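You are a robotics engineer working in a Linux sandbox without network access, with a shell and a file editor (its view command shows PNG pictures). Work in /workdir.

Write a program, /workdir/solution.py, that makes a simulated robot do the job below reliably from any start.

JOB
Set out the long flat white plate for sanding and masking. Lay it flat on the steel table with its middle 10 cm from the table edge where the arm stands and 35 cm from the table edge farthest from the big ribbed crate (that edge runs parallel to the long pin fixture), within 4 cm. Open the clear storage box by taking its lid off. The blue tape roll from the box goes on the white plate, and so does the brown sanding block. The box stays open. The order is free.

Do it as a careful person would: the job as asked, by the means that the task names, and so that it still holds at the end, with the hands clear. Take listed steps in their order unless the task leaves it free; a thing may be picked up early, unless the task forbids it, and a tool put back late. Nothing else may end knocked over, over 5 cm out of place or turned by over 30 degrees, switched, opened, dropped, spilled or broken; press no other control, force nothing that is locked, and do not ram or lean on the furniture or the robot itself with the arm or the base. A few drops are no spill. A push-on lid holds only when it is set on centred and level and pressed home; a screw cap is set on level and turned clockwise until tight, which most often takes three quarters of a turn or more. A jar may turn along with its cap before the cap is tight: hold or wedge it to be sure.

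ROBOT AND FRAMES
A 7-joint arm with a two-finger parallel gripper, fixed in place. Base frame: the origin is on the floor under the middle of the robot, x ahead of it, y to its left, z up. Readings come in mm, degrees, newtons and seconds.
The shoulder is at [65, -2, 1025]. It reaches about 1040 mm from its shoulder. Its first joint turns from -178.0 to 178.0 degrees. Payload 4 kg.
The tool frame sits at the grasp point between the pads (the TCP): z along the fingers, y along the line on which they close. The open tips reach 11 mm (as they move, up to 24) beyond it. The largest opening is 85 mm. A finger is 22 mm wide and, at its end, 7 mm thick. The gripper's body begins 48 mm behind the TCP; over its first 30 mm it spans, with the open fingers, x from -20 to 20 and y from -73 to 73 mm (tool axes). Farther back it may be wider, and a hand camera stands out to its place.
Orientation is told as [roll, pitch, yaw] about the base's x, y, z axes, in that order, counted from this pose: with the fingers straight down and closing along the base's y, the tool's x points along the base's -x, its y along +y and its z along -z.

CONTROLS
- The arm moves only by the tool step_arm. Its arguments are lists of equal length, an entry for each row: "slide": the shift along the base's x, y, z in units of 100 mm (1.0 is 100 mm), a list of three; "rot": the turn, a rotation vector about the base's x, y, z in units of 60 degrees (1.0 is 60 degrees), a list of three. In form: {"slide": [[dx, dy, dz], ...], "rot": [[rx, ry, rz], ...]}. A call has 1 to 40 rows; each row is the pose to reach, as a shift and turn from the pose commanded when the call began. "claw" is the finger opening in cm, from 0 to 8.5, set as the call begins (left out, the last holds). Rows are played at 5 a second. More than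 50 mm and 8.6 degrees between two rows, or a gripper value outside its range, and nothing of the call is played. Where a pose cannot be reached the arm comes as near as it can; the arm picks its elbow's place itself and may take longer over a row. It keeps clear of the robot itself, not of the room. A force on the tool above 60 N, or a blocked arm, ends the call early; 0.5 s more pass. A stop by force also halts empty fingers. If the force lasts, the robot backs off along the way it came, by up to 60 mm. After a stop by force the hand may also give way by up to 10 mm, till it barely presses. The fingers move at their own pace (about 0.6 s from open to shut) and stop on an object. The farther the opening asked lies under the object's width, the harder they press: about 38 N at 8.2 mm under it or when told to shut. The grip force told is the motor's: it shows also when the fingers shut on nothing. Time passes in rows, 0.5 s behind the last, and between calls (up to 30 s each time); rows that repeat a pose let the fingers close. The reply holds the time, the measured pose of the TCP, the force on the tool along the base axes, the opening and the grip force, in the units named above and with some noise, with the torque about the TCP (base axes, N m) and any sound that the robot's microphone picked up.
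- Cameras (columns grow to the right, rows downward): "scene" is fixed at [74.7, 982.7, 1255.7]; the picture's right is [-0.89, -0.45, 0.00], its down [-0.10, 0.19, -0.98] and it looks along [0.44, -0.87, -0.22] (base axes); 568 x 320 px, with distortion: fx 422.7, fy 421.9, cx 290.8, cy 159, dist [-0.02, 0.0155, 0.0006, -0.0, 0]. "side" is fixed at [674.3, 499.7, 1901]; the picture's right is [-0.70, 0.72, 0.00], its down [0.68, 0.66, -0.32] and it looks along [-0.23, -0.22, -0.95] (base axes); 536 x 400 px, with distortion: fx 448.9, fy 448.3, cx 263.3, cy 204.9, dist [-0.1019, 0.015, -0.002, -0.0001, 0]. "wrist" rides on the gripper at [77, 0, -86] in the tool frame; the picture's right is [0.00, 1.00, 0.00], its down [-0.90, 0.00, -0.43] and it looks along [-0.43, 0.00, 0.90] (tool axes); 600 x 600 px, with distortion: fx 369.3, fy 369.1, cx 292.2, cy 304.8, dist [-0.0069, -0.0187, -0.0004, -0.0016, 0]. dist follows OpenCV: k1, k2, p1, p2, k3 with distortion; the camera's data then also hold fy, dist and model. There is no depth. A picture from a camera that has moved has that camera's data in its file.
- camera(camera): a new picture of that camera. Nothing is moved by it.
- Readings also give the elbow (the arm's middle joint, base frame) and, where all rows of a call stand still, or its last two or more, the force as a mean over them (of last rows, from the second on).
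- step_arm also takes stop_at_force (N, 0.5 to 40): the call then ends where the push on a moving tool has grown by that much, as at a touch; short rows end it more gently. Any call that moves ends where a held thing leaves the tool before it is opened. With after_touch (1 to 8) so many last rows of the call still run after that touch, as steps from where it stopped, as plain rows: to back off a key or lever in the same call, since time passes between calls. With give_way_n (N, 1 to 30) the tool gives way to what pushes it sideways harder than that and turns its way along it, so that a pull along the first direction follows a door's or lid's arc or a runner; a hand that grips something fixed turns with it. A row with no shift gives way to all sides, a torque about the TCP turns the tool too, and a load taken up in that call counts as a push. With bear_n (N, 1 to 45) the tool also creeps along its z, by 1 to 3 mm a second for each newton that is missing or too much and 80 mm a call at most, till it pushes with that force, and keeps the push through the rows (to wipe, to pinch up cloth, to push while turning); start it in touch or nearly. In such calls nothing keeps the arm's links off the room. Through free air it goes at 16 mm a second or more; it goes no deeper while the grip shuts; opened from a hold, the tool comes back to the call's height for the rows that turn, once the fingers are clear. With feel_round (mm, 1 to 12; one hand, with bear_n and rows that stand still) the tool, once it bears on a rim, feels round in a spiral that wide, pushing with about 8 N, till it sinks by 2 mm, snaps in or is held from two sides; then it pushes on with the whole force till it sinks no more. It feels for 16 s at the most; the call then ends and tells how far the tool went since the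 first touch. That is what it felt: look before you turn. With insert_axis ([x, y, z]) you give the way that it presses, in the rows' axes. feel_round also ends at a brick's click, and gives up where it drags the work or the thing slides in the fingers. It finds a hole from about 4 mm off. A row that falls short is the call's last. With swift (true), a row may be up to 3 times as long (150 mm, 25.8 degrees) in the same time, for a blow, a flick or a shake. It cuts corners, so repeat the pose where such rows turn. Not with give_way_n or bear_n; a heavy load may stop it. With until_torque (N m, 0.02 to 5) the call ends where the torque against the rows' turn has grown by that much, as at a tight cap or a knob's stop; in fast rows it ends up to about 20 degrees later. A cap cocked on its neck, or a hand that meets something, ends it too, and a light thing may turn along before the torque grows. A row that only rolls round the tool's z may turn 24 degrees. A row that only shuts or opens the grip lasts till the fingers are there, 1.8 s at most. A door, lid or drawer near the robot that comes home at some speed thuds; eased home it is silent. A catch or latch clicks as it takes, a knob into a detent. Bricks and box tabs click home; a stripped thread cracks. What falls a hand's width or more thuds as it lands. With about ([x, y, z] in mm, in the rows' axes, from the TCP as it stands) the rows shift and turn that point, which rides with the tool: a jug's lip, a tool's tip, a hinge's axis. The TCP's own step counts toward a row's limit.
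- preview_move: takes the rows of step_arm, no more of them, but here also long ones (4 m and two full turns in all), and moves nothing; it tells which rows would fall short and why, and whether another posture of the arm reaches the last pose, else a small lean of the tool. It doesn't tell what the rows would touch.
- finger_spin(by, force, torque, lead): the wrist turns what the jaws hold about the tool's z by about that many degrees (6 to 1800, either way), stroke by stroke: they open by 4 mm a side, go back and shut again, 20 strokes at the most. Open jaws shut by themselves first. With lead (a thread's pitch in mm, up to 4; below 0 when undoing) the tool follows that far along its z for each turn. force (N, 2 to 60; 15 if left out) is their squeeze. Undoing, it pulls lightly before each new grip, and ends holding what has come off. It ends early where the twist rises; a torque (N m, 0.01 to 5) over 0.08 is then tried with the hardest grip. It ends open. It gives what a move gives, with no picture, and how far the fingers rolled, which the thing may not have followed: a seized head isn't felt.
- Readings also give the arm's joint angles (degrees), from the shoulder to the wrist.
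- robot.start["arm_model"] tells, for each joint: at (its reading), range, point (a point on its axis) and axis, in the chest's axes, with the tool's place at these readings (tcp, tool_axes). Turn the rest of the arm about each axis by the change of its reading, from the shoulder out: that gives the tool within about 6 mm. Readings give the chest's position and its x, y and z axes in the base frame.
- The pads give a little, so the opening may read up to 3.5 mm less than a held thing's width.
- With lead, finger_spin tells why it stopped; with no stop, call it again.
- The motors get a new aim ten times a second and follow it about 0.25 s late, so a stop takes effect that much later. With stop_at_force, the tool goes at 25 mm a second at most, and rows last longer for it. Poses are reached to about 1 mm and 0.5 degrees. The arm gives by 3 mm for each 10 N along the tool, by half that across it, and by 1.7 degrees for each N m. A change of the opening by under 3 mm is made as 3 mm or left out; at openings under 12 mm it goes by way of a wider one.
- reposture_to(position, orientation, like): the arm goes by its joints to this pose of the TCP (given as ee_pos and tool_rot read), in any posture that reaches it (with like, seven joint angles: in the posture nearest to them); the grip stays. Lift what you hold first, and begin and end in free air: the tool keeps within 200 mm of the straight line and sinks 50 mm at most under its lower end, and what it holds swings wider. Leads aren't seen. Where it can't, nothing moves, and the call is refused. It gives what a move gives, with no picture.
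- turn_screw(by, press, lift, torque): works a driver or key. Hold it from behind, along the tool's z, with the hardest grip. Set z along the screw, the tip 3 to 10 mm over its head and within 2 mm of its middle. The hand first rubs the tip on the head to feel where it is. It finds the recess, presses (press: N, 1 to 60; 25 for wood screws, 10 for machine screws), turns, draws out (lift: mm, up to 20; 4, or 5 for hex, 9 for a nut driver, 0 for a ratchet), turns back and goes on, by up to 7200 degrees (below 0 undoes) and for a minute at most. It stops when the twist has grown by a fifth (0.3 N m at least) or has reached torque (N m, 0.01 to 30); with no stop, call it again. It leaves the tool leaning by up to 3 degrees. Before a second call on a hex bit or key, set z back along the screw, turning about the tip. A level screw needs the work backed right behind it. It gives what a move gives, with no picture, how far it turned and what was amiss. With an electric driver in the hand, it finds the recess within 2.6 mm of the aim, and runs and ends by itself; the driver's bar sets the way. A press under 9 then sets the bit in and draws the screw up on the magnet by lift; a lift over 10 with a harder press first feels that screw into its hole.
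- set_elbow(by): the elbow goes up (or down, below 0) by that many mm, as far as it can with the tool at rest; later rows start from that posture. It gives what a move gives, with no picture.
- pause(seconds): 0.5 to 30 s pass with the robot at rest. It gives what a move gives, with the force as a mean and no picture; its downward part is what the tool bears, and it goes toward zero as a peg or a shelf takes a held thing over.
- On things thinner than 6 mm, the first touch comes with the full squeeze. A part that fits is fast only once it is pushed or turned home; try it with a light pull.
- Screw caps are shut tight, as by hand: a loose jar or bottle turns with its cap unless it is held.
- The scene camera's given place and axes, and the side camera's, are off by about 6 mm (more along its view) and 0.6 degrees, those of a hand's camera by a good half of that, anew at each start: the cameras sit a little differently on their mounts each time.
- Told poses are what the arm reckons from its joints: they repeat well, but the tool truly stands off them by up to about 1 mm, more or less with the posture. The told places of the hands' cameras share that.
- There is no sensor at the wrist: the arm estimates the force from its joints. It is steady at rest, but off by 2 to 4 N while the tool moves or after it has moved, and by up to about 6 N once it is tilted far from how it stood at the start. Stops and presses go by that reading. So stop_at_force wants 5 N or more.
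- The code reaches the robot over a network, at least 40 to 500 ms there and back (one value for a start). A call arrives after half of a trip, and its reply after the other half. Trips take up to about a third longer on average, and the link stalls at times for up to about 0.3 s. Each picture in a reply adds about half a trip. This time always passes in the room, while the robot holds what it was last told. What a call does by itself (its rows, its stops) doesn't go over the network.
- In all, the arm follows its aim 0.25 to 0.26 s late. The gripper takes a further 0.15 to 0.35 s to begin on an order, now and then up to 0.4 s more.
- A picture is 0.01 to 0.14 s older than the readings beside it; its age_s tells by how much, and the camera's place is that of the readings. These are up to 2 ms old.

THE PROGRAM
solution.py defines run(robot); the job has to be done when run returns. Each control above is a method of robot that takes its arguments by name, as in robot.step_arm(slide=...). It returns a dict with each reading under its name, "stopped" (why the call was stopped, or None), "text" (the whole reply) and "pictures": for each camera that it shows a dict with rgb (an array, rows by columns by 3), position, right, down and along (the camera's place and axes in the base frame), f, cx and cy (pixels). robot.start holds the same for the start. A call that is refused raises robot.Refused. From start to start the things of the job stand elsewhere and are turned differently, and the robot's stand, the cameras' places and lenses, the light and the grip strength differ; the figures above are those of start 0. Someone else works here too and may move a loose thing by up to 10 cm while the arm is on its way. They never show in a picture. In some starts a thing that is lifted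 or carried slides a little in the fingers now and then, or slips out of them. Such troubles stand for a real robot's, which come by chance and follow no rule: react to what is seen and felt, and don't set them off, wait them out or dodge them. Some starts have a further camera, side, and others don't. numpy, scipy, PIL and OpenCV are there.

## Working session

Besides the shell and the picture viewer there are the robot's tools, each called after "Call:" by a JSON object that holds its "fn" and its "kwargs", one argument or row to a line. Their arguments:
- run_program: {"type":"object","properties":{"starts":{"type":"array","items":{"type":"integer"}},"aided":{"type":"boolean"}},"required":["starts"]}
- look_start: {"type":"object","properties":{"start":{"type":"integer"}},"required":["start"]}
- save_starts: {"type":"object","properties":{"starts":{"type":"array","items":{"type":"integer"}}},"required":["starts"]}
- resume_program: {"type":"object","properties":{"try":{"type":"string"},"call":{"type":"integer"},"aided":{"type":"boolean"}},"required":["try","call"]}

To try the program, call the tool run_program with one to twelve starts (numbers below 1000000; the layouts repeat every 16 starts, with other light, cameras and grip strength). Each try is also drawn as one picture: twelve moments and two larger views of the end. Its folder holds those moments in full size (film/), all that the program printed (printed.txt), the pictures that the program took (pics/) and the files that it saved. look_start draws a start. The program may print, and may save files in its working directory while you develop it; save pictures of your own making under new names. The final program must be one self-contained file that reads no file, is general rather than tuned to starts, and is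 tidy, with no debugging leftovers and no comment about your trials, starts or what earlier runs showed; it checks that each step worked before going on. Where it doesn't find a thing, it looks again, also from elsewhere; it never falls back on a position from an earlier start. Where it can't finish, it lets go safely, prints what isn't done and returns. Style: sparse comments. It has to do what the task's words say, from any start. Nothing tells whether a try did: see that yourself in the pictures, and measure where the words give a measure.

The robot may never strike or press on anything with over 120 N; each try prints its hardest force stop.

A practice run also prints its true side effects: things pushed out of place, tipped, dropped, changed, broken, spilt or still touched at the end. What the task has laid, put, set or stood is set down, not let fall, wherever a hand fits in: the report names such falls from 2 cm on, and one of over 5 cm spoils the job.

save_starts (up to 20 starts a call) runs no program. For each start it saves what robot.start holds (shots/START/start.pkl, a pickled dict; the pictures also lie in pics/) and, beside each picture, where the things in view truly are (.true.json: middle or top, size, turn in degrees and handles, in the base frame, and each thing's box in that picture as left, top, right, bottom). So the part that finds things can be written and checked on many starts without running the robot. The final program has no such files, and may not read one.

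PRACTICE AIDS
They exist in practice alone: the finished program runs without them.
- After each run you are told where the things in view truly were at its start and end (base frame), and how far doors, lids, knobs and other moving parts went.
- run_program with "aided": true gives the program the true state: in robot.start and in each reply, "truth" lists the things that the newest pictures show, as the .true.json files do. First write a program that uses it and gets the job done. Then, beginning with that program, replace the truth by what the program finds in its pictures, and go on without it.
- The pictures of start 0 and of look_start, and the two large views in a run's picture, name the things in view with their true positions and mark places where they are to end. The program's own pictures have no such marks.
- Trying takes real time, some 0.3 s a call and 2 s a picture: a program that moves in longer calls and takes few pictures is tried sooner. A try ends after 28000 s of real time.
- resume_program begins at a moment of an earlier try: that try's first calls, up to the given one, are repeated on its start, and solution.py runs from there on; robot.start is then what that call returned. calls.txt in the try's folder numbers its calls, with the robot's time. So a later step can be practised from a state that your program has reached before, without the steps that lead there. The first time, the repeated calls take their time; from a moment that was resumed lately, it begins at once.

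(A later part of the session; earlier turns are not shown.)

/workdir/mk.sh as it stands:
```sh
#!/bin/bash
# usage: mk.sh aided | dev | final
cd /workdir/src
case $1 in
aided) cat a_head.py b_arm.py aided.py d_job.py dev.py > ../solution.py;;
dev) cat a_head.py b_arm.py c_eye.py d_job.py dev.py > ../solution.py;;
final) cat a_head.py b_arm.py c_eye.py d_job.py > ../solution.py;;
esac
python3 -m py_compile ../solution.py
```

Call:
{"fn": "run_program", "kwargs": {
  "starts": [320,321,322,323,324,325,326,327]
}}

```text
start 320: the program ran to its end; ended at 268 s after 122 calls; force stops 0; side effects: none; picture: runs/037_start320/film.png
truly, at the start (base frame, mm): flat white plate middle [620.0, 206.0, 1038.0], turned 180.0 degrees; bare table strip top [370.0, 245.0, 900.0], turned 180.0 degrees; clear storage box middle [642.0, 211.0, 963.0], turned -174.0 degrees; tape roll middle [651.0, 319.0, 990.0], turned 180.0 degrees; sanding block middle [360.0, 226.0, 933.0], turned 180.0 degrees; steel parts dish middle [360.0, 226.0, 921.0], turned 180.0 degrees; storage box lid middle [642.0, 211.0, 1026.0], turned -174.0 degrees; label roll middle [676.0, 130.0, 960.0], turned -174.0 degrees; sealed pack of bushes middle [642.0, 211.0, 947.0], turned -174.0 degrees
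truly, at the end (base frame, mm): flat white plate middle [340.0, 497.0, 903.0], turned -115.0 degrees; bare table strip top [370.0, 245.0, 900.0], turned 180.0 degrees; clear storage box middle [642.0, 211.0, 963.0], turned -174.0 degrees; tape roll middle [364.0, 547.0, 918.0], turned -176.0 degrees; sanding block middle [307.0, 429.0, 921.0], turned -115.0 degrees; steel parts dish middle [360.0, 226.0, 921.0], turned 180.0 degrees; sealed pack of bushes middle [631.0, 318.0, 941.0], turned -174.0 degrees; sealed pack of bushes middle [642.0, 211.0, 947.0], turned -174.0 degrees
Done.

start 321: the program ran to its end; ended at 247 s after 122 calls; force stops 0; side effects: none; picture: runs/037_start321/film.png
truly, at the start (base frame, mm): flat white plate middle [620.0, 232.0, 1038.0], turned 180.0 degrees; bare table strip top [370.0, 295.0, 900.0], turned 180.0 degrees; clear storage box middle [642.0, 237.0, 963.0], turned -174.0 degrees; tape roll middle [651.0, 345.0, 990.0], turned 180.0 degrees; sanding block middle [360.0, 252.0, 933.0], turned 180.0 degrees; steel parts dish middle [360.0, 252.0, 921.0], turned 180.0 degrees; storage box lid middle [642.0, 237.0, 1026.0], turned -174.0 degrees; sealed pack of bushes middle [631.0, 344.0, 941.0], turned -174.0 degrees; sealed pack of bushes middle [642.0, 237.0, 947.0], turned -174.0 degrees
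truly, at the end (base frame, mm): flat white plate middle [341.0, 549.0, 903.0], turned -60.0 degrees; bare table strip top [370.0, 295.0, 900.0], turned 180.0 degrees; clear storage box middle [643.0, 237.0, 963.0], turned -174.0 degrees; tape roll middle [313.0, 600.0, 918.0], turned -169.0 degrees; sanding block middle [378.0, 484.0, 921.0], turned -60.0 degrees; steel parts dish middle [360.0, 252.0, 921.0], turned -180.0 degrees; sealed pack of bushes middle [631.0, 344.0, 941.0], turned -174.0 degrees; storage box lid middle [568.0, 650.0, 908.0], turned -170.0 degrees; sealed pack of bushes middle [643.0, 237.0, 947.0], turned -174.0 degrees
Done.

start 322: the program ran to its end; ended at 243 s after 122 calls; force stops 0; side effects: none; picture: runs/037_start322/film.png
truly, at the start (base frame, mm): flat white plate middle [620.0, 282.0, 1038.0], turned 180.0 degrees; clear storage box middle [642.0, 287.0, 963.0], turned -174.0 degrees; tape roll middle [651.0, 395.0, 990.0], turned 180.0 degrees; sanding block middle [360.0, 302.0, 933.0], turned 180.0 degrees; steel parts dish middle [360.0, 302.0, 921.0], turned 180.0 degrees; storage box lid middle [642.0, 287.0, 1026.0], turned -174.0 degrees
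truly, at the end (base frame, mm): flat white plate middle [339.0, 557.0, 903.0], turned -55.0 degrees; bare table strip top [370.0, 295.0, 900.0], turned 180.0 degrees; clear storage box middle [643.0, 287.0, 963.0], turned -174.0 degrees; tape roll middle [305.0, 604.0, 918.0], turned -173.0 degrees; sanding block middle [382.0, 496.0, 921.0], turned -55.0 degrees; steel parts dish middle [360.0, 302.0, 921.0], turned 180.0 degrees; sealed pack of bushes middle [632.0, 394.0, 941.0], turned -174.0 degrees; storage box lid middle [534.0, 698.0, 908.0], turned -160.0 degrees; sealed pack of bushes middle [644.0, 287.0, 947.0], turned -174.0 degrees; label roll middle [677.0, 206.0, 961.0], turned -174.0 degrees
Done.

start 323: the program ran to its end; ended at 280 s after 122 calls; force stops 0; side effects: none; picture: runs/037_start323/film.png
truly, at the start (base frame, mm): flat white plate middle [664.0, 180.0, 1038.0], turned 180.0 degrees; bare table strip top [370.0, 345.0, 900.0], turned 180.0 degrees; clear storage box middle [686.0, 185.0, 963.0], turned -174.0 degrees; tape roll middle [695.0, 293.0, 990.0], turned 180.0 degrees; sanding block middle [404.0, 200.0, 933.0], turned 180.0 degrees; steel parts dish middle [404.0, 200.0, 921.0], turned 180.0 degrees; storage box lid middle [686.0, 185.0, 1026.0], turned -174.0 degrees; sealed pack of bushes middle [686.0, 185.0, 947.0], turned -174.0 degrees; sealed pack of bushes middle [675.0, 292.0, 941.0], turned -174.0 degrees; label roll middle [720.0, 104.0, 960.0], turned -174.0 degrees
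truly, at the end (base frame, mm): flat white plate middle [342.0, 605.0, 903.0], turned -89.0 degrees; bare table strip top [370.0, 345.0, 900.0], turned 180.0 degrees; clear storage box middle [687.0, 185.0, 963.0], turned -174.0 degrees; tape roll middle [342.0, 664.0, 918.0], turned -169.0 degrees; sanding block middle [342.0, 532.0, 921.0], turned -89.0 degrees; steel parts dish middle [404.0, 200.0, 921.0], turned 180.0 degrees; storage box lid middle [608.0, 614.0, 908.0], turned -170.0 degrees; sealed pack of bushes middle [675.0, 292.0, 941.0], turned -174.0 degrees
Done.

start 324: the program ran to its end; ended at 272 s after 143 calls; force stops 0; side effects: none; picture: runs/037_start324/film.png
truly, at the start (base frame, mm): flat white plate middle [620.0, 55.0, 1038.0], turned 180.0 degrees; bare table strip top [370.0, 295.0, 900.0], turned 180.0 degrees; clear storage box middle [642.0, 60.0, 963.0], turned -174.0 degrees; tape roll middle [651.0, 168.0, 990.0], turned 180.0 degrees; sanding block middle [360.0, 75.0, 933.0], turned 180.0 degrees; steel parts dish middle [360.0, 75.0, 921.0], turned 180.0 degrees; sealed pack of bushes middle [631.0, 167.0, 941.0], turned -174.0 degrees; storage box lid middle [642.0, 60.0, 1026.0], turned -174.0 degrees; sealed pack of bushes middle [642.0, 60.0, 947.0], turned -174.0 degrees
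truly, at the end (base frame, mm): flat white plate middle [338.0, 543.0, 903.0], turned -91.0 degrees; bare table strip top [370.0, 295.0, 900.0], turned 180.0 degrees; clear storage box middle [642.0, 60.0, 963.0], turned -174.0 degrees; tape roll middle [338.0, 600.0, 918.0], turned -170.0 degrees; sanding block middle [335.0, 467.0, 921.0], turned -91.0 degrees; steel parts dish middle [360.0, 75.0, 921.0], turned 180.0 degrees; storage box lid middle [664.0, 498.0, 908.0], turned 179.0 degrees; sealed pack of bushes middle [631.0, 167.0, 941.0], turned -174.0 degrees
Interrupted: stopped in row 8: the held thing left the tool; the commanded pose is now the measured one
Done.

start 325: the program ran to its end; ended at 263 s after 122 calls; force stops 0; side effects: none; picture: runs/037_start325/film.png
truly, at the start (base frame, mm): flat white plate middle [638.0, 130.0, 1038.0], turned 180.0 degrees; bare table strip top [420.0, 295.0, 900.0], turned 180.0 degrees; clear storage box middle [660.0, 135.0, 963.0], turned -174.0 degrees; tape roll middle [669.0, 243.0, 990.0], turned 180.0 degrees; sanding block middle [378.0, 150.0, 933.0], turned 180.0 degrees; steel parts dish middle [378.0, 150.0, 921.0], turned 180.0 degrees; storage box lid middle [660.0, 135.0, 1026.0], turned -174.0 degrees; sealed pack of bushes middle [660.0, 135.0, 947.0], turned -174.0 degrees; sealed pack of bushes middle [649.0, 242.0, 941.0], turned -174.0 degrees; label roll middle [694.0, 54.0, 960.0], turned -174.0 degrees
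truly, at the end (base frame, mm): flat white plate middle [392.0, 550.0, 903.0], turned -90.0 degrees; bare table strip top [420.0, 295.0, 900.0], turned 180.0 degrees; clear storage box middle [661.0, 135.0, 963.0], turned -174.0 degrees; tape roll middle [392.0, 608.0, 918.0], turned -179.0 degrees; sanding block middle [392.0, 475.0, 921.0], turned -90.0 degrees; steel parts dish middle [378.0, 150.0, 921.0], turned 180.0 degrees; sealed pack of bushes middle [649.0, 241.0, 941.0], turned -174.0 degrees; storage box lid middle [679.0, 582.0, 908.0], turned -171.0 degrees
Done.

start 326: the program ran to its end; ended at 258 s after 122 calls; force stops 0; side effects: none; picture: runs/037_start326/film.png
truly, at the start (base frame, mm): flat white plate middle [620.0, 120.0, 1038.0], turned 180.0 degrees; bare table strip top [370.0, 245.0, 900.0], turned 180.0 degrees; clear storage box middle [642.0, 125.0, 963.0], turned -174.0 degrees; tape roll middle [651.0, 233.0, 990.0], turned 180.0 degrees; sanding block middle [360.0, 140.0, 933.0], turned 180.0 degrees; steel parts dish middle [360.0, 140.0, 921.0], turned 180.0 degrees
truly, at the end (base frame, mm): flat white plate middle [342.0, 500.0, 903.0], turned -90.0 degrees; bare table strip top [370.0, 245.0, 900.0], turned 180.0 degrees; clear storage box middle [643.0, 125.0, 963.0], turned -174.0 degrees; tape roll middle [342.0, 557.0, 918.0], turned -173.0 degrees; sanding block middle [344.0, 426.0, 921.0], turned -90.0 degrees; steel parts dish middle [360.0, 140.0, 921.0], turned 180.0 degrees; sealed pack of bushes middle [631.0, 232.0, 941.0], turned -174.0 degrees; storage box lid middle [639.0, 571.0, 908.0], turned 180.0 degrees; sealed pack of bushes middle [643.0, 125.0, 947.0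], turned -174.0 degrees
Done.

start 327: the program ran to its end; ended at 287 s after 122 calls; force stops 0; side effects: none; picture: runs/037_start327/film.png
truly, at the start (base frame, mm): flat white plate middle [567.0, 180.0, 1038.0], turned 180.0 degrees; bare table strip top [370.0, 345.0, 900.0], turned 180.0 degrees; clear storage box middle [589.0, 185.0, 963.0], turned -174.0 degrees; tape roll middle [598.0, 293.0, 990.0], turned 180.0 degrees; sanding block middle [307.0, 200.0, 933.0], turned 180.0 degrees; storage box lid middle [589.0, 185.0, 1026.0], turned -174.0 degrees; label roll middle [623.0, 104.0, 960.0], turned -174.0 degrees; steel parts dish middle [307.0, 200.0, 921.0], turned 180.0 degrees; sealed pack of bushes middle [589.0, 185.0, 947.0], turned -174.0 degrees
truly, at the end (base frame, mm): flat white plate middle [341.0, 601.0, 903.0], turned -90.0 degrees; bare table strip top [370.0, 345.0, 900.0], turned 180.0 degrees; clear storage box middle [590.0, 185.0, 963.0], turned -174.0 degrees; tape roll middle [340.0, 659.0, 918.0], turned -170.0 degrees; sanding block middle [342.0, 526.0, 921.0], turned -90.0 degrees; steel parts dish middle [307.0, 200.0, 921.0], turned 180.0 degrees; sealed pack of bushes middle [578.0, 292.0, 941.0], turned -174.0 degrees; storage box lid middle [617.0, 631.0, 908.0], turned -170.0 degrees; sealed pack of bushes middle [590.0, 185.0, 947.0], turned -174.0 degrees
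Done.
```

View /workdir/runs/037_start322/film.png

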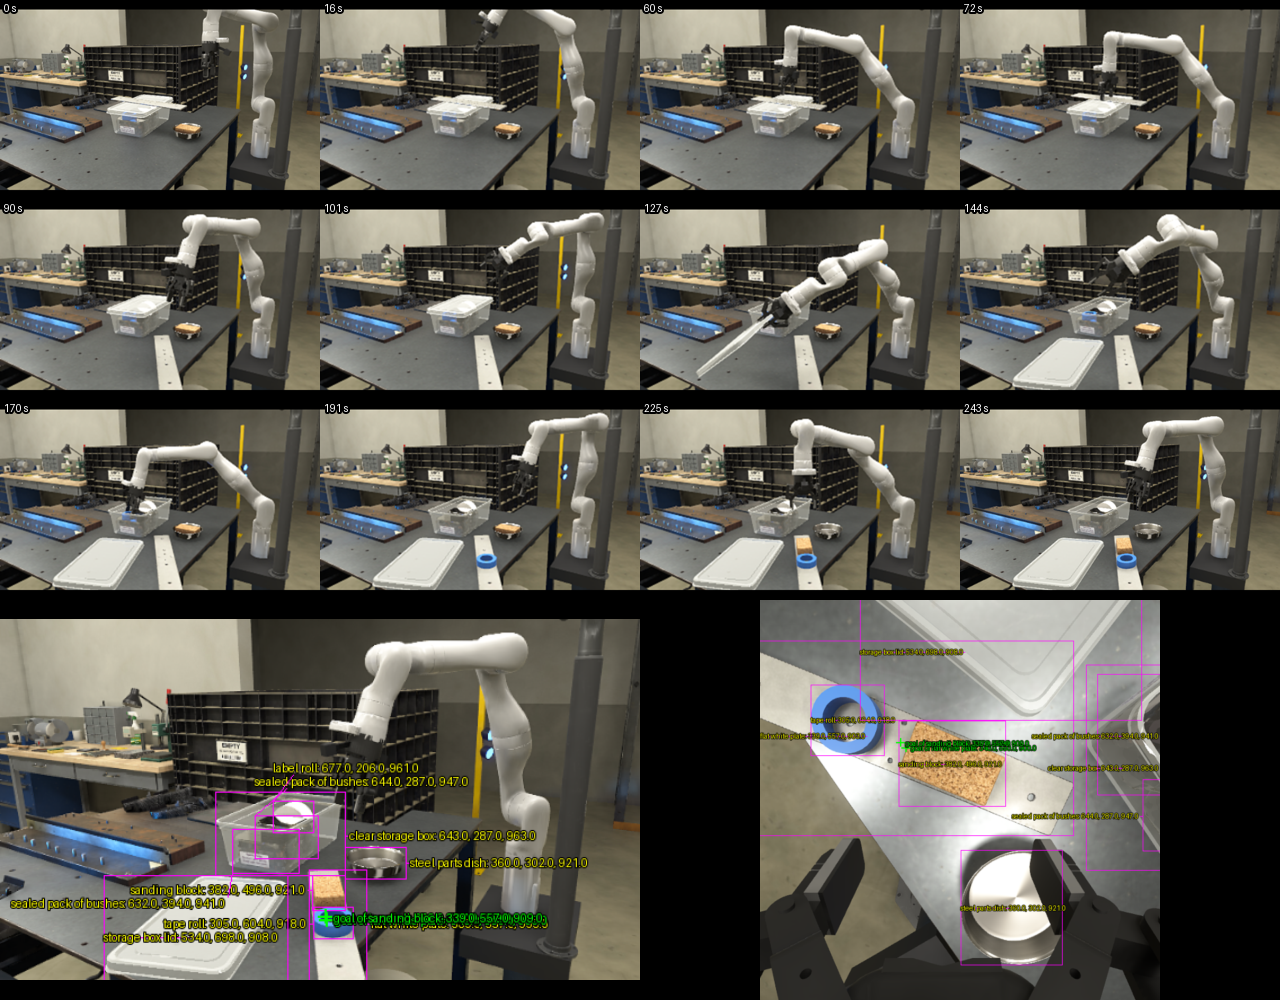

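Call:
{"fn": "run_program", "kwargs": {
  "starts": [328,329,330,331,332,333,334,335]
}}

```text
start 328: the program ran to its end; ended at 246 s after 122 calls; force stops 0; side effects: none; picture: runs/038_start328/film.png
truly, at the start (base frame, mm): flat white plate middle [670.0, 61.0, 1038.0], turned -180.0 degrees; bare table strip top [420.0, 295.0, 900.0], turned 180.0 degrees; clear storage box middle [692.0, 66.0, 963.0], turned -174.0 degrees; tape roll middle [701.0, 175.0, 990.0], turned -180.0 degrees; sanding block middle [410.0, 81.0, 933.0], turned -180.0 degrees; steel parts dish middle [410.0, 81.0, 921.0], turned -180.0 degrees; storage box lid middle [692.0, 66.0, 1026.0], turned -174.0 degrees; sealed pack of bushes middle [680.0, 173.0, 941.0], turned -174.0 degrees; sealed pack of bushes middle [692.0, 66.0, 947.0], turned -174.0 degrees; label roll middle [726.0, -15.0, 960.0], turned -174.0 degrees
truly, at the end (base frame, mm): flat white plate middle [393.0, 548.0, 903.0], turned -90.0 degrees; bare table strip top [420.0, 295.0, 900.0], turned 180.0 degrees; clear storage box middle [693.0, 66.0, 963.0], turned -174.0 degrees; tape roll middle [395.0, 604.0, 918.0], turned -175.0 degrees; sanding block middle [394.0, 472.0, 921.0], turned -90.0 degrees; steel parts dish middle [410.0, 81.0, 921.0], turned 180.0 degrees; storage box lid middle [708.0, 509.0, 908.0], turned 180.0 degrees; sealed pack of bushes middle [681.0, 173.0, 941.0], turned -174.0 degrees
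Done.

start 329: the program ran to its end; ended at 235 s after 122 calls; force stops 0; side effects: none; picture: runs/038_start329/film.png
truly, at the start (base frame, mm): flat white plate middle [620.0, 255.0, 1038.0], turned 180.0 degrees; bare table strip top [370.0, 345.0, 900.0], turned 180.0 degrees; clear storage box middle [642.0, 260.0, 963.0], turned -174.0 degrees; tape roll middle [651.0, 368.0, 990.0], turned 180.0 degrees; sanding block middle [360.0, 275.0, 933.0], turned 180.0 degrees; steel parts dish middle [360.0, 275.0, 921.0], turned 180.0 degrees
truly, at the end (base frame, mm): flat white plate middle [342.0, 603.0, 903.0], turned -90.0 degrees; bare table strip top [370.0, 345.0, 900.0], turned 180.0 degrees; clear storage box middle [643.0, 260.0, 963.0], turned -174.0 degrees; tape roll middle [344.0, 662.0, 918.0], turned -178.0 degrees; sanding block middle [343.0, 529.0, 921.0], turned -90.0 degrees; steel parts dish middle [360.0, 275.0, 921.0], turned -180.0 degrees; sealed pack of bushes middle [631.0, 367.0, 941.0], turned -174.0 degrees; storage box lid middle [589.0, 694.0, 908.0], turned -161.0 degrees; sealed pack of bushes middle [643.0, 260.0, 947.0], turned -174.0 degrees
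Done.

start 330: the program ran to its end; ended at 334 s after 169 calls; force stops 0; side effects: none; picture: runs/038_start330/film.png
truly, at the start (base frame, mm): flat white plate middle [738.0, 130.0, 1038.0], turned 180.0 degrees; bare table strip top [420.0, 295.0, 900.0], turned 180.0 degrees; clear storage box middle [760.0, 135.0, 963.0], turned -174.0 degrees; tape roll middle [769.0, 243.0, 990.0], turned 180.0 degrees; sanding block middle [478.0, 150.0, 933.0], turned 180.0 degrees; steel parts dish middle [478.0, 150.0, 921.0], turned 180.0 degrees
truly, at the end (base frame, mm): flat white plate middle [393.0, 551.0, 903.0], turned -90.0 degrees; bare table strip top [420.0, 295.0, 900.0], turned 180.0 degrees; clear storage box middle [761.0, 135.0, 963.0], turned -174.0 degrees; tape roll middle [394.0, 609.0, 918.0], turned -177.0 degrees; sanding block middle [395.0, 476.0, 921.0], turned -90.0 degrees; steel parts dish middle [478.0, 150.0, 921.0], turned -180.0 degrees; storage box lid middle [671.0, 561.0, 908.0], turned -170.0 degrees
Interrupted: stopped in row 1: the held thing left the tool; the commanded pose is now the measured one
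Interrupted: stopped in row 15: the held thing left the tool; the commanded pose is now the measured one
Done.

start 331: the program ran to its end; ended at 253 s after 122 calls; force stops 0; side effects: none; picture: runs/038_start331/film.png
truly, at the start (base frame, mm): flat white plate middle [671.0, 80.0, 1038.0], turned 180.0 degrees; bare table strip top [370.0, 245.0, 900.0], turned 180.0 degrees; clear storage box middle [693.0, 85.0, 963.0], turned -174.0 degrees; tape roll middle [702.0, 193.0, 990.0], turned 180.0 degrees; sanding block middle [411.0, 100.0, 933.0], turned 180.0 degrees; steel parts dish middle [411.0, 100.0, 921.0], turned 180.0 degrees; storage box lid middle [693.0, 85.0, 1026.0], turned -174.0 degrees; sealed pack of bushes middle [693.0, 85.0, 947.0], turned -174.0 degrees; sealed pack of bushes middle [682.0, 192.0, 941.0], turned -174.0 degrees; label roll middle [727.0, 4.0, 960.0], turned -174.0 degrees
truly, at the end (base frame, mm): flat white plate middle [344.0, 505.0, 903.0], turned -90.0 degrees; bare table strip top [370.0, 245.0, 900.0], turned 180.0 degrees; clear storage box middle [694.0, 85.0, 963.0], turned -174.0 degrees; tape roll middle [345.0, 564.0, 918.0], turned -173.0 degrees; sanding block middle [347.0, 432.0, 921.0], turned -90.0 degrees; steel parts dish middle [411.0, 100.0, 921.0], turned -180.0 degrees; storage box lid middle [607.0, 517.0, 908.0], turned 180.0 degrees; sealed pack of bushes middle [682.0, 191.0, 941.0], turned -174.0 degrees
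Done.

start 332: the program ran to its end; ended at 247 s after 122 calls; force stops 0; side effects: none; picture: runs/038_start332/film.png
truly, at the start (base frame, mm): flat white plate middle [620.0, 215.0, 1038.0], turned 180.0 degrees; bare table strip top [370.0, 345.0, 900.0], turned 180.0 degrees; clear storage box middle [642.0, 220.0, 963.0], turned -174.0 degrees; tape roll middle [651.0, 328.0, 990.0], turned 180.0 degrees; sanding block middle [360.0, 235.0, 933.0], turned 180.0 degrees; steel parts dish middle [360.0, 235.0, 921.0], turned 180.0 degrees
truly, at the end (base frame, mm): flat white plate middle [344.0, 601.0, 903.0], turned -90.0 degrees; bare table strip top [370.0, 345.0, 900.0], turned 180.0 degrees; clear storage box middle [643.0, 220.0, 963.0], turned -174.0 degrees; tape roll middle [346.0, 659.0, 918.0], turned -175.0 degrees; sanding block middle [346.0, 526.0, 921.0], turned -90.0 degrees; steel parts dish middle [360.0, 235.0, 921.0], turned 180.0 degrees; sealed pack of bushes middle [631.0, 327.0, 941.0], turned -174.0 degrees; storage box lid middle [608.0, 666.0, 908.0], turned -160.0 degrees; sealed pack of bushes middle [643.0, 220.0, 947.0], turned -174.0 degrees
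Done.

start 333: the program ran to its end; ended at 261 s after 122 calls; force stops 0; side effects: none; picture: runs/038_start333/film.png
truly, at the start (base frame, mm): flat white plate middle [620.0, 189.0, 1038.0], turned 180.0 degrees; bare table strip top [370.0, 295.0, 900.0], turned 180.0 degrees; clear storage box middle [642.0, 194.0, 963.0], turned -174.0 degrees; tape roll middle [651.0, 302.0, 990.0], turned 180.0 degrees; sanding block middle [360.0, 209.0, 933.0], turned 180.0 degrees; steel parts dish middle [360.0, 209.0, 921.0], turned 180.0 degrees; storage box lid middle [642.0, 194.0, 1026.0], turned -174.0 degrees; label roll middle [676.0, 113.0, 960.0], turned -174.0 degrees; sealed pack of bushes middle [642.0, 194.0, 947.0], turned -174.0 degrees
truly, at the end (base frame, mm): flat white plate middle [341.0, 552.0, 903.0], turned -90.0 degrees; bare table strip top [370.0, 295.0, 900.0], turned 180.0 degrees; clear storage box middle [642.0, 194.0, 963.0], turned -174.0 degrees; tape roll middle [341.0, 610.0, 918.0], turned -175.0 degrees; sanding block middle [340.0, 478.0, 921.0], turned -91.0 degrees; steel parts dish middle [360.0, 209.0, 921.0], turned 180.0 degrees; sealed pack of bushes middle [631.0, 301.0, 941.0], turned -174.0 degrees; storage box lid middle [627.0, 632.0, 908.0], turned -170.0 degrees; sealed pack of bushes middle [643.0, 194.0, 947.0], turned -174.0 degrees
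Done.

start 334: the program ran to its end; ended at 265 s after 122 calls; force stops 0; side effects: none; picture: runs/038_start334/film.png
truly, at the start (base frame, mm): flat white plate middle [620.0, 47.0, 1038.0], turned 180.0 degrees; bare table strip top [370.0, 245.0, 900.0], turned 180.0 degrees; clear storage box middle [642.0, 52.0, 963.0], turned -174.0 degrees; tape roll middle [651.0, 160.0, 990.0], turned 180.0 degrees; sanding block middle [360.0, 67.0, 933.0], turned 180.0 degrees; steel parts dish middle [360.0, 67.0, 921.0], turned 180.0 degrees; storage box lid middle [642.0, 52.0, 1026.0], turned -174.0 degrees; label roll middle [676.0, -29.0, 960.0], turned -174.0 degrees; sealed pack of bushes middle [642.0, 52.0, 947.0], turned -174.0 degrees; sealed pack of bushes middle [631.0, 159.0, 941.0], turned -174.0 degrees
truly, at the end (base frame, mm): flat white plate middle [341.0, 503.0, 903.0], turned -90.0 degrees; bare table strip top [370.0, 245.0, 900.0], turned 180.0 degrees; clear storage box middle [643.0, 52.0, 963.0], turned -174.0 degrees; tape roll middle [340.0, 563.0, 918.0], turned -173.0 degrees; sanding block middle [340.0, 429.0, 921.0], turned -90.0 degrees; steel parts dish middle [360.0, 67.0, 921.0], turned 180.0 degrees; storage box lid middle [654.0, 492.0, 908.0], turned -180.0 degrees; sealed pack of bushes middle [631.0, 159.0, 941.0], turned -174.0 degrees
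Done.

start 335: the program ran to its end; ended at 305 s after 164 calls; force stops 0; side effects: none; picture: runs/038_start335/film.png
truly, at the start (base frame, mm): flat white plate middle [620.0, 194.0, 1038.0], turned 180.0 degrees; bare table strip top [370.0, 245.0, 900.0], turned 180.0 degrees; clear storage box middle [642.0, 199.0, 963.0], turned -174.0 degrees; tape roll middle [651.0, 307.0, 990.0], turned 180.0 degrees; sanding block middle [360.0, 214.0, 933.0], turned 180.0 degrees; steel parts dish middle [360.0, 214.0, 921.0], turned 180.0 degrees; storage box lid middle [642.0, 199.0, 1026.0], turned -174.0 degrees; label roll middle [676.0, 118.0, 960.0], turned -174.0 degrees
truly, at the end (base frame, mm): flat white plate middle [340.0, 501.0, 903.0], turned -115.0 degrees; bare table strip top [370.0, 245.0, 900.0], turned 180.0 degrees; clear storage box middle [643.0, 199.0, 963.0], turned -174.0 degrees; tape roll middle [363.0, 553.0, 918.0], turned -179.0 degrees; sanding block middle [309.0, 433.0, 921.0], turned -114.0 degrees; steel parts dish middle [360.0, 214.0, 921.0], turned 180.0 degrees; sealed pack of bushes middle [631.0, 306.0, 941.0], turned -174.0 degrees; sealed pack of bushes middle [643.0, 199.0, 947.0], turned -174.0 degrees
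Interrupted: stopped in row 7: the held thing left the tool; the commanded pose is now the measured one
Interrupted: stopped in row 15: the held thing left the tool; the commanded pose is now the measured one
Done.
```

View /workdir/runs/038_start335/film.png

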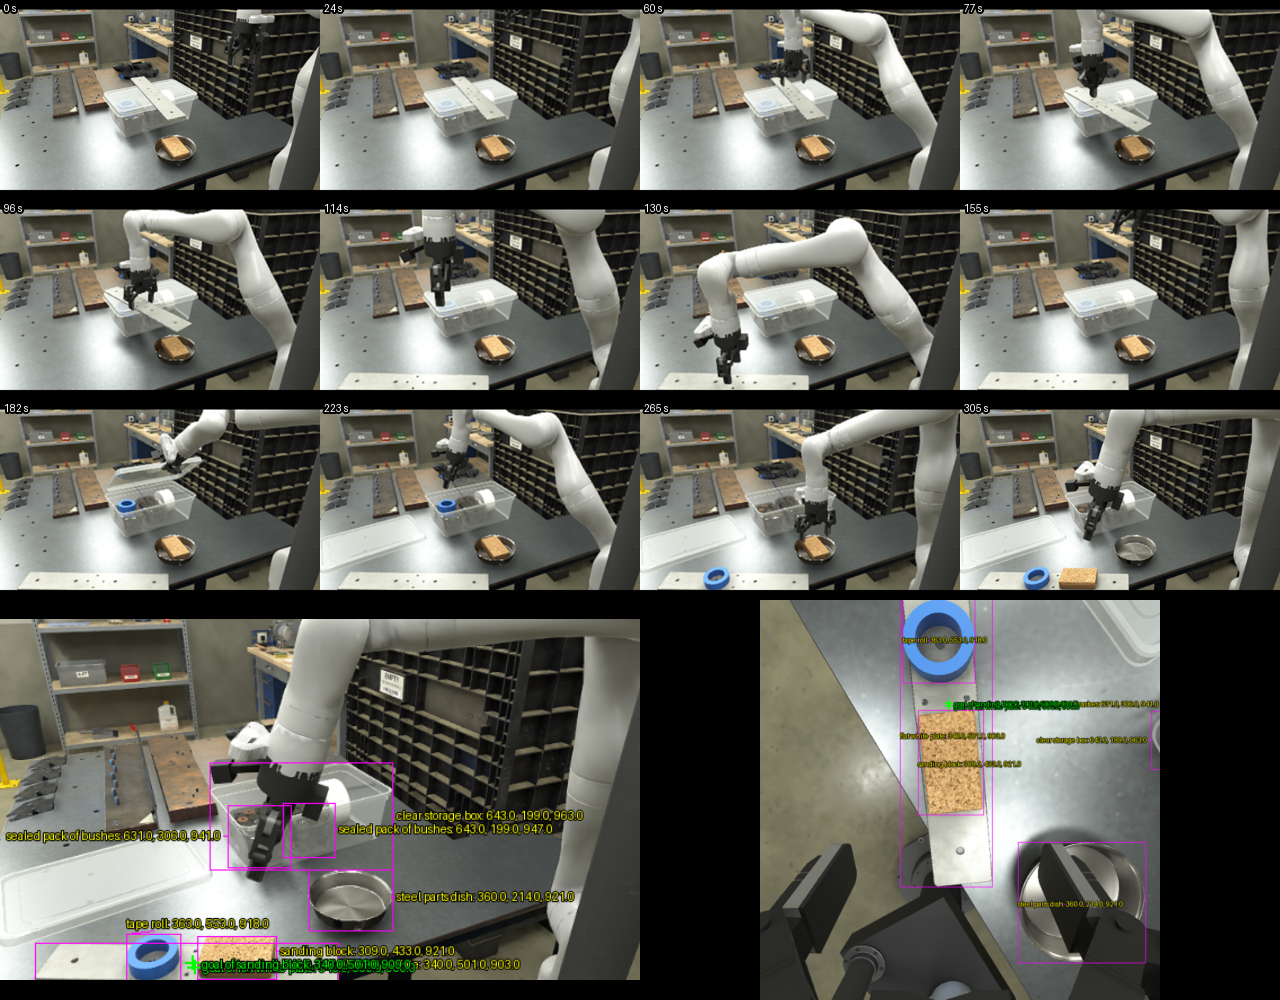

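```bash
cd /workdir && for s in 037_start324 038_start330 038_start335; do echo == $s; grep -n -i -E 'left|stopp' runs/$s/calls.txt | cut -c1-200 | head; done; sed -n 28,33p runs/038_start335/calls.txt | cut -c1-250
```

```text
== 037_start324
== 038_start330
== 038_start335
28 69.7 s step_arm
29 70.7 s step_arm
30 71.6 s step_arm
31 73.8 s step_arm
32 75.0 s step_arm
33 77.0 s step_arm
```

```bash
cd /workdir && printf '\n\n' >> src/c_eye.py && ./mk.sh final && sed -n 666,678p solution.py && awk 'length>120' solution.py; grep -n -E ' +$' solution.py | head; tail -c 200 solution.py | cat -A | tail -4; grep -n '#' solution.py | cut -c1-150
```

```text
            if value > highest and thing.bottom > TABLE_Z - 15:
                best, highest = thing, value
        if highest > certain:
            break
    return best


SURVEY = ((560, 66, 1330, 32), (560, 30, 1330, 32), (480, 5, 1340, 32), (380, 35, 1270, 20))
WIDER_SURVEY = ((480, -25, 1340, 32), (620, 12, 1250, 48), (620, 48, 1250, 48), (420, 80, 1300, 24))
HOVER, LIFT = 50.0, 24.0
HAND_OUTLINE = ((151.0, 150.0, 0.0), 30.0)  # of its wide parts, and how far above a load's bottom they begin
PITCH = 36.0  # of the fingers and the lid between them, below the horizontal
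GAP = 56.0  # between the rim and a lid that lies too far back on the box: room for a finger
$
def run(robot):$
    undone = Job(robot).run()$
    print('Not done: ' + '; '.join(undone) if undone else 'Done.')$
19:TABLE = (570.0, 960.0, 0.0)  # the part of the top that is free of fixtures
20:GOAL = (100.0, 350.0)  # from the near edge and from the edge farthest from the crate
29:LID_OVERHANG = 11.0  # beyond the box's wall
314:CAMERA_AXES = np.array([[0, 1, 0], [-0.9028, 0, -0.43], [-0.43, 0, 0.9028]])  # right, down, along
315:# Edges of the open right pad in the tool frame: start, end, and the way from dark to light.
359:        self.colours = np.dstack([-np.diff(logs), logs.mean(axis=2)])  # red to green, green to blue, brightness
508:# The merit from which a find counts, and that from which no better one is looked for.
533:    if thing.size == LID:  # nothing looks dark through it
676:HAND_OUTLINE = ((151.0, 150.0, 0.0), 30.0)  # of its wide parts, and how far above a load's bottom they begin
677:PITCH = 36.0  # of the fingers and the lid between them, below the horizontal
678:GAP = 56.0  # between the rim and a lid that lies too far back on the box: room for a finger
679:LEANING = 12.0  # the tilt beyond which the lid no longer lies on the rim
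704:    hook: float  # between the fingers and the lid as they take hold
705:    side: int  # of the camera
706:    along: float = 0.0  # from the middle of the edge
772:    # Looking
818:    # Room
903:    # Carrying the plate, the tape and the block
978:        if thing.size == PLATE:  # the tips grow longer as they close
1003:    # The lid
1077:    # Pushing what has fallen
1121:    # The steps: each looks first, and returns True if it finds nothing to do
1145:                if self.things[BOX].distance(lid.xy) > 40:  # it leans against the outside of the box
1158:    # Keeping order
```

Call:
{"fn": "run_program", "kwargs": {
  "starts": [1601,2722,3843,4964,6085,7206,8327,9448,10569,11690,12811,13932]
}}

```text
start 1601: the program ran to its end; ended at 436 s after 222 calls; force stops 0; side effects: none; picture: runs/039_start1601/film.png
truly, at the start (base frame, mm): flat white plate middle [620.0, 232.0, 1038.0], turned 180.0 degrees; bare table strip top [370.0, 295.0, 900.0], turned 180.0 degrees; clear storage box middle [642.0, 237.0, 963.0], turned -174.0 degrees; tape roll middle [651.0, 345.0, 990.0], turned 180.0 degrees; sanding block middle [360.0, 252.0, 933.0], turned 180.0 degrees; steel parts dish middle [360.0, 252.0, 921.0], turned 180.0 degrees; storage box lid middle [642.0, 237.0, 1026.0], turned -174.0 degrees; sealed pack of bushes middle [642.0, 237.0, 947.0], turned -174.0 degrees; sealed pack of bushes middle [631.0, 344.0, 941.0], turned -174.0 degrees; label roll middle [676.0, 156.0, 960.0], turned -174.0 degrees
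truly, at the end (base frame, mm): flat white plate middle [343.0, 550.0, 903.0], turned -60.0 degrees; bare table strip top [370.0, 295.0, 900.0], turned 180.0 degrees; clear storage box middle [643.0, 237.0, 963.0], turned -174.0 degrees; tape roll middle [315.0, 599.0, 918.0], turned -174.0 degrees; sanding block middle [382.0, 485.0, 921.0], turned -60.0 degrees; steel parts dish middle [360.0, 252.0, 921.0], turned 180.0 degrees; sealed pack of bushes middle [631.0, 344.0, 941.0], turned -174.0 degrees; storage box lid middle [568.0, 651.0, 908.0], turned -170.0 degrees; sealed pack of bushes middle [643.0, 237.0, 947.0], turned -174.0 degrees
Interrupted: stopped in row 7: the held thing left the tool; the commanded pose is now the measured one
Interrupted: stopped in row 9: the held thing left the tool; the commanded pose is now the measured one
Interrupted: stopped in row 6: the held thing left the tool; the commanded pose is now the measured one
Interrupted: stopped in row 6: the held thing left the tool; the commanded pose is now the measured one
Done.

start 2722: the program ran to its end; ended at 241 s after 122 calls; force stops 0; side effects: none; picture: runs/039_start2722/film.png
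truly, at the start (base frame, mm): flat white plate middle [620.0, 282.0, 1038.0], turned 180.0 degrees; clear storage box middle [642.0, 287.0, 963.0], turned -174.0 degrees; tape roll middle [651.0, 395.0, 990.0], turned 180.0 degrees; sanding block middle [360.0, 302.0, 933.0], turned 180.0 degrees; steel parts dish middle [360.0, 302.0, 921.0], turned 180.0 degrees
truly, at the end (base frame, mm): flat white plate middle [340.0, 557.0, 903.0], turned -55.0 degrees; bare table strip top [370.0, 295.0, 900.0], turned 180.0 degrees; clear storage box middle [643.0, 287.0, 963.0], turned -174.0 degrees; tape roll middle [306.0, 604.0, 918.0], turned -168.0 degrees; sanding block middle [384.0, 496.0, 921.0], turned -55.0 degrees; steel parts dish middle [360.0, 302.0, 921.0], turned 180.0 degrees; sealed pack of bushes middle [631.0, 394.0, 941.0], turned -174.0 degrees; storage box lid middle [535.0, 698.0, 908.0], turned -161.0 degrees; sealed pack of bushes middle [643.0, 287.0, 947.0], turned -174.0 degrees; label roll middle [676.0, 206.0, 961.0], turned -174.0 degrees
Done.

start 3843: the program ran to its end; ended at 292 s after 128 calls; force stops 0; side effects: none; picture: runs/039_start3843/film.png
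truly, at the start (base frame, mm): flat white plate middle [664.0, 180.0, 1038.0], turned 180.0 degrees; bare table strip top [370.0, 345.0, 900.0], turned 180.0 degrees; clear storage box middle [686.0, 185.0, 963.0], turned -174.0 degrees; tape roll middle [695.0, 293.0, 990.0], turned 180.0 degrees; sanding block middle [404.0, 200.0, 933.0], turned 180.0 degrees; steel parts dish middle [404.0, 200.0, 921.0], turned 180.0 degrees; storage box lid middle [686.0, 185.0, 1026.0], turned -174.0 degrees; sealed pack of bushes middle [675.0, 292.0, 941.0], turned -174.0 degrees; sealed pack of bushes middle [686.0, 185.0, 947.0], turned -174.0 degrees; label roll middle [720.0, 104.0, 960.0], turned -174.0 degrees
truly, at the end (base frame, mm): flat white plate middle [341.0, 603.0, 903.0], turned -90.0 degrees; bare table strip top [370.0, 345.0, 900.0], turned 180.0 degrees; clear storage box middle [687.0, 185.0, 963.0], turned -174.0 degrees; tape roll middle [341.0, 660.0, 918.0], turned -169.0 degrees; sanding block middle [341.0, 529.0, 921.0], turned -90.0 degrees; steel parts dish middle [404.0, 200.0, 921.0], turned 180.0 degrees
Done.

start 4964: the program ran to its end; ended at 290 s after 149 calls; force stops 0; side effects: none; picture: runs/039_start4964/film.png
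truly, at the start (base frame, mm): flat white plate middle [620.0, 55.0, 1038.0], turned 180.0 degrees; bare table strip top [370.0, 295.0, 900.0], turned 180.0 degrees; clear storage box middle [642.0, 60.0, 963.0], turned -174.0 degrees; tape roll middle [651.0, 168.0, 990.0], turned 180.0 degrees; sanding block middle [360.0, 75.0, 933.0], turned 180.0 degrees; steel parts dish middle [360.0, 75.0, 921.0], turned 180.0 degrees; storage box lid middle [642.0, 60.0, 1026.0], turned -174.0 degrees; sealed pack of bushes middle [631.0, 167.0, 941.0], turned -174.0 degrees; sealed pack of bushes middle [642.0, 60.0, 947.0], turned -174.0 degrees; label roll middle [676.0, -21.0, 960.0], turned -174.0 degrees
truly, at the end (base frame, mm): flat white plate middle [343.0, 549.0, 903.0], turned -90.0 degrees; bare table strip top [370.0, 295.0, 900.0], turned 180.0 degrees; clear storage box middle [643.0, 60.0, 963.0], turned -174.0 degrees; tape roll middle [344.0, 605.0, 918.0], turned -172.0 degrees; sanding block middle [342.0, 472.0, 921.0], turned -90.0 degrees
Interrupted: stopped in row 7: the held thing left the tool; the commanded pose is now the measured one
Done.

start 6085: the program ran to its end; ended at 292 s after 122 calls; force stops 0; side effects: none; picture: runs/039_start6085/film.png
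truly, at the start (base frame, mm): flat white plate middle [638.0, 130.0, 1038.0], turned 180.0 degrees; bare table strip top [420.0, 295.0, 900.0], turned 180.0 degrees; clear storage box middle [660.0, 135.0, 963.0], turned -174.0 degrees; tape roll middle [669.0, 243.0, 990.0], turned 180.0 degrees; sanding block middle [378.0, 150.0, 933.0], turned 180.0 degrees; steel parts dish middle [378.0, 150.0, 921.0], turned 180.0 degrees; storage box lid middle [660.0, 135.0, 1026.0], turned -174.0 degrees; sealed pack of bushes middle [649.0, 242.0, 941.0], turned -174.0 degrees; sealed pack of bushes middle [660.0, 135.0, 947.0], turned -174.0 degrees; label roll middle [694.0, 54.0, 960.0], turned -174.0 degrees
truly, at the end (base frame, mm): flat white plate middle [392.0, 548.0, 903.0], turned -90.0 degrees; bare table strip top [420.0, 295.0, 900.0], turned 180.0 degrees; clear storage box middle [662.0, 135.0, 963.0], turned -174.0 degrees; tape roll middle [392.0, 605.0, 918.0], turned -175.0 degrees; sanding block middle [392.0, 472.0, 921.0], turned -90.0 degrees; steel parts dish middle [378.0, 150.0, 921.0], turned -180.0 degrees; sealed pack of bushes middle [650.0, 241.0, 941.0], turned -174.0 degrees; storage box lid middle [676.0, 582.0, 908.0], turned -170.0 degrees
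Done.

start 7206: the program ran to its end; ended at 258 s after 122 calls; force stops 0; side effects: none; picture: runs/039_start7206/film.png
truly, at the start (base frame, mm): flat white plate middle [620.0, 120.0, 1038.0], turned 180.0 degrees; bare table strip top [370.0, 245.0, 900.0], turned 180.0 degrees; clear storage box middle [642.0, 125.0, 963.0], turned -174.0 degrees; tape roll middle [651.0, 233.0, 990.0], turned 180.0 degrees; sanding block middle [360.0, 140.0, 933.0], turned 180.0 degrees; storage box lid middle [642.0, 125.0, 1026.0], turned -174.0 degrees; steel parts dish middle [360.0, 140.0, 921.0], turned 180.0 degrees; sealed pack of bushes middle [642.0, 125.0, 947.0], turned -174.0 degrees; sealed pack of bushes middle [631.0, 232.0, 941.0], turned -174.0 degrees; label roll middle [676.0, 44.0, 960.0], turned -174.0 degrees
truly, at the end (base frame, mm): flat white plate middle [344.0, 499.0, 903.0], turned -91.0 degrees; bare table strip top [370.0, 245.0, 900.0], turned 180.0 degrees; clear storage box middle [643.0, 125.0, 963.0], turned -174.0 degrees; tape roll middle [346.0, 556.0, 918.0], turned -178.0 degrees; sanding block middle [346.0, 423.0, 921.0], turned -90.0 degrees; steel parts dish middle [360.0, 140.0, 921.0], turned 180.0 degrees; sealed pack of bushes middle [631.0, 232.0, 941.0], turned -174.0 degrees; storage box lid middle [642.0, 575.0, 908.0], turned 180.0 degrees; sealed pack of bushes middle [643.0, 125.0, 947.0], turned -174.0 degrees
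Done.

start 8327: the program ran to its end; ended at 259 s after 128 calls; force stops 0; side effects: none; picture: runs/039_start8327/film.png
truly, at the start (base frame, mm): flat white plate middle [567.0, 180.0, 1038.0], turned 180.0 degrees; bare table strip top [370.0, 345.0, 900.0], turned 180.0 degrees; clear storage box middle [589.0, 185.0, 963.0], turned -174.0 degrees; tape roll middle [598.0, 293.0, 990.0], turned 180.0 degrees; sanding block middle [307.0, 200.0, 933.0], turned 180.0 degrees; steel parts dish middle [307.0, 200.0, 921.0], turned 180.0 degrees; storage box lid middle [589.0, 185.0, 1026.0], turned -174.0 degrees; sealed pack of bushes middle [578.0, 292.0, 941.0], turned -174.0 degrees; sealed pack of bushes middle [589.0, 185.0, 947.0], turned -174.0 degrees; label roll middle [623.0, 104.0, 960.0], turned -174.0 degrees
truly, at the end (base frame, mm): flat white plate middle [341.0, 599.0, 903.0], turned -90.0 degrees; bare table strip top [370.0, 345.0, 900.0], turned 180.0 degrees; clear storage box middle [590.0, 185.0, 963.0], turned -174.0 degrees; tape roll middle [341.0, 657.0, 918.0], turned -169.0 degrees; sanding block middle [341.0, 523.0, 921.0], turned -90.0 degrees; steel parts dish middle [307.0, 200.0, 921.0], turned 180.0 degrees; sealed pack of bushes middle [578.0, 292.0, 941.0], turned -174.0 degrees; storage box lid middle [625.0, 631.0, 908.0], turned -170.0 degrees; sealed pack of bushes middle [590.0, 185.0, 947.0], turned -174.0 degrees
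Done.

start 9448: the program ran to its end; ended at 260 s after 122 calls; force stops 0; side effects: none; picture: runs/039_start9448/film.png
truly, at the start (base frame, mm): flat white plate middle [670.0, 61.0, 1038.0], turned 180.0 degrees; bare table strip top [420.0, 295.0, 900.0], turned 180.0 degrees; clear storage box middle [692.0, 66.0, 963.0], turned -174.0 degrees; tape roll middle [701.0, 174.0, 990.0], turned 180.0 degrees; sanding block middle [410.0, 81.0, 933.0], turned 180.0 degrees; steel parts dish middle [410.0, 81.0, 921.0], turned 180.0 degrees
truly, at the end (base frame, mm): flat white plate middle [392.0, 547.0, 903.0], turned -91.0 degrees; bare table strip top [420.0, 295.0, 900.0], turned 180.0 degrees; clear storage box middle [693.0, 66.0, 963.0], turned -174.0 degrees; tape roll middle [393.0, 603.0, 918.0], turned -176.0 degrees; sanding block middle [393.0, 471.0, 921.0], turned -91.0 degrees; steel parts dish middle [410.0, 81.0, 921.0], turned 180.0 degrees; storage box lid middle [706.0, 512.0, 908.0], turned -180.0 degrees; sealed pack of bushes middle [681.0, 173.0, 941.0], turned -174.0 degrees
Done.

start 10569: the program ran to its end; ended at 338 s after 164 calls; force stops 0; side effects: none; picture: runs/039_start10569/film.png
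truly, at the start (base frame, mm): flat white plate middle [620.0, 255.0, 1038.0], turned 180.0 degrees; bare table strip top [370.0, 345.0, 900.0], turned 180.0 degrees; clear storage box middle [642.0, 260.0, 963.0], turned -174.0 degrees; tape roll middle [651.0, 368.0, 990.0], turned 180.0 degrees; sanding block middle [360.0, 275.0, 933.0], turned 180.0 degrees; steel parts dish middle [360.0, 275.0, 921.0], turned 180.0 degrees; storage box lid middle [642.0, 260.0, 1026.0], turned -174.0 degrees; sealed pack of bushes middle [642.0, 260.0, 947.0], turned -174.0 degrees; sealed pack of bushes middle [631.0, 367.0, 941.0], turned -174.0 degrees; label roll middle [676.0, 179.0, 960.0], turned -174.0 degrees
truly, at the end (base frame, mm): flat white plate middle [344.0, 602.0, 903.0], turned -90.0 degrees; bare table strip top [370.0, 345.0, 900.0], turned 180.0 degrees; clear storage box middle [643.0, 260.0, 963.0], turned -174.0 degrees; tape roll middle [345.0, 661.0, 918.0], turned -171.0 degrees; sanding block middle [346.0, 529.0, 921.0], turned -89.0 degrees; steel parts dish middle [360.0, 275.0, 921.0], turned 180.0 degrees; sealed pack of bushes middle [631.0, 367.0, 941.0], turned -174.0 degrees; storage box lid middle [592.0, 699.0, 908.0], turned -159.0 degrees; sealed pack of bushes middle [643.0, 260.0, 947.0], turned -174.0 degrees
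Interrupted: stopped in row 7: the held thing left the tool; the commanded pose is now the measured one
Interrupted: stopped in row 6: the held thing left the tool; the commanded pose is now the measured one
Done.

start 11690: the program ran to its end; ended at 282 s after 122 calls; force stops 0; side effects: none; picture: runs/039_start11690/film.png
truly, at the start (base frame, mm): flat white plate middle [738.0, 130.0, 1038.0], turned -180.0 degrees; bare table strip top [420.0, 295.0, 900.0], turned 180.0 degrees; clear storage box middle [760.0, 135.0, 963.0], turned -174.0 degrees; tape roll middle [769.0, 244.0, 990.0], turned -180.0 degrees; sanding block middle [478.0, 150.0, 933.0], turned -180.0 degrees; steel parts dish middle [478.0, 150.0, 921.0], turned -180.0 degrees
truly, at the end (base frame, mm): flat white plate middle [389.0, 549.0, 903.0], turned -90.0 degrees; bare table strip top [420.0, 295.0, 900.0], turned 180.0 degrees; clear storage box middle [762.0, 133.0, 963.0], turned -174.0 degrees; tape roll middle [387.0, 606.0, 918.0], turned -175.0 degrees; sanding block middle [388.0, 473.0, 921.0], turned -90.0 degrees; steel parts dish middle [478.0, 150.0, 921.0], turned -180.0 degrees; storage box lid middle [642.0, 567.0, 908.0], turned -180.0 degrees
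Done.

start 12811: the program ran to its end; ended at 307 s after 142 calls; force stops 0; side effects: none; picture: runs/039_start12811/film.png
truly, at the start (base frame, mm): flat white plate middle [671.0, 80.0, 1038.0], turned 180.0 degrees; bare table strip top [370.0, 245.0, 900.0], turned 180.0 degrees; clear storage box middle [693.0, 85.0, 963.0], turned -174.0 degrees; tape roll middle [702.0, 193.0, 990.0], turned 180.0 degrees; sanding block middle [411.0, 100.0, 933.0], turned 180.0 degrees; steel parts dish middle [411.0, 100.0, 921.0], turned 180.0 degrees
truly, at the end (base frame, mm): flat white plate middle [342.0, 501.0, 903.0], turned -90.0 degrees; bare table strip top [370.0, 245.0, 900.0], turned 180.0 degrees; clear storage box middle [694.0, 85.0, 963.0], turned -174.0 degrees; tape roll middle [343.0, 560.0, 918.0], turned 172.0 degrees; sanding block middle [343.0, 425.0, 921.0], turned -90.0 degrees; steel parts dish middle [411.0, 100.0, 921.0], turned 180.0 degrees; storage box lid middle [627.0, 521.0, 908.0], turned 180.0 degrees
Interrupted: stopped in row 15: the held thing left the tool; the commanded pose is now the measured one
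Done.

start 13932: the program ran to its end; ended at 256 s after 124 calls; force stops 0; side effects: none; picture: runs/039_start13932/film.png
truly, at the start (base frame, mm): flat white plate middle [620.0, 215.0, 1038.0], turned -180.0 degrees; bare table strip top [370.0, 345.0, 900.0], turned 180.0 degrees; clear storage box middle [642.0, 220.0, 963.0], turned -174.0 degrees; tape roll middle [651.0, 329.0, 990.0], turned -180.0 degrees; sanding block middle [360.0, 235.0, 933.0], turned -180.0 degrees; steel parts dish middle [360.0, 235.0, 921.0], turned -180.0 degrees; storage box lid middle [642.0, 220.0, 1026.0], turned -174.0 degrees; sealed pack of bushes middle [642.0, 220.0, 947.0], turned -174.0 degrees; label roll middle [676.0, 139.0, 960.0], turned -174.0 degrees; sealed pack of bushes middle [630.0, 327.0, 941.0], turned -174.0 degrees
truly, at the end (base frame, mm): flat white plate middle [341.0, 601.0, 903.0], turned -90.0 degrees; bare table strip top [370.0, 345.0, 900.0], turned 180.0 degrees; clear storage box middle [642.0, 220.0, 963.0], turned -174.0 degrees; tape roll middle [340.0, 659.0, 918.0], turned -169.0 degrees; sanding block middle [341.0, 527.0, 921.0], turned -90.0 degrees; steel parts dish middle [360.0, 235.0, 921.0], turned 180.0 degrees; sealed pack of bushes middle [631.0, 327.0, 941.0], turned -174.0 degrees; storage box lid middle [598.0, 672.0, 908.0], turned -160.0 degrees; sealed pack of bushes middle [643.0, 221.0, 947.0], turned -174.0 degrees
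Done.
```

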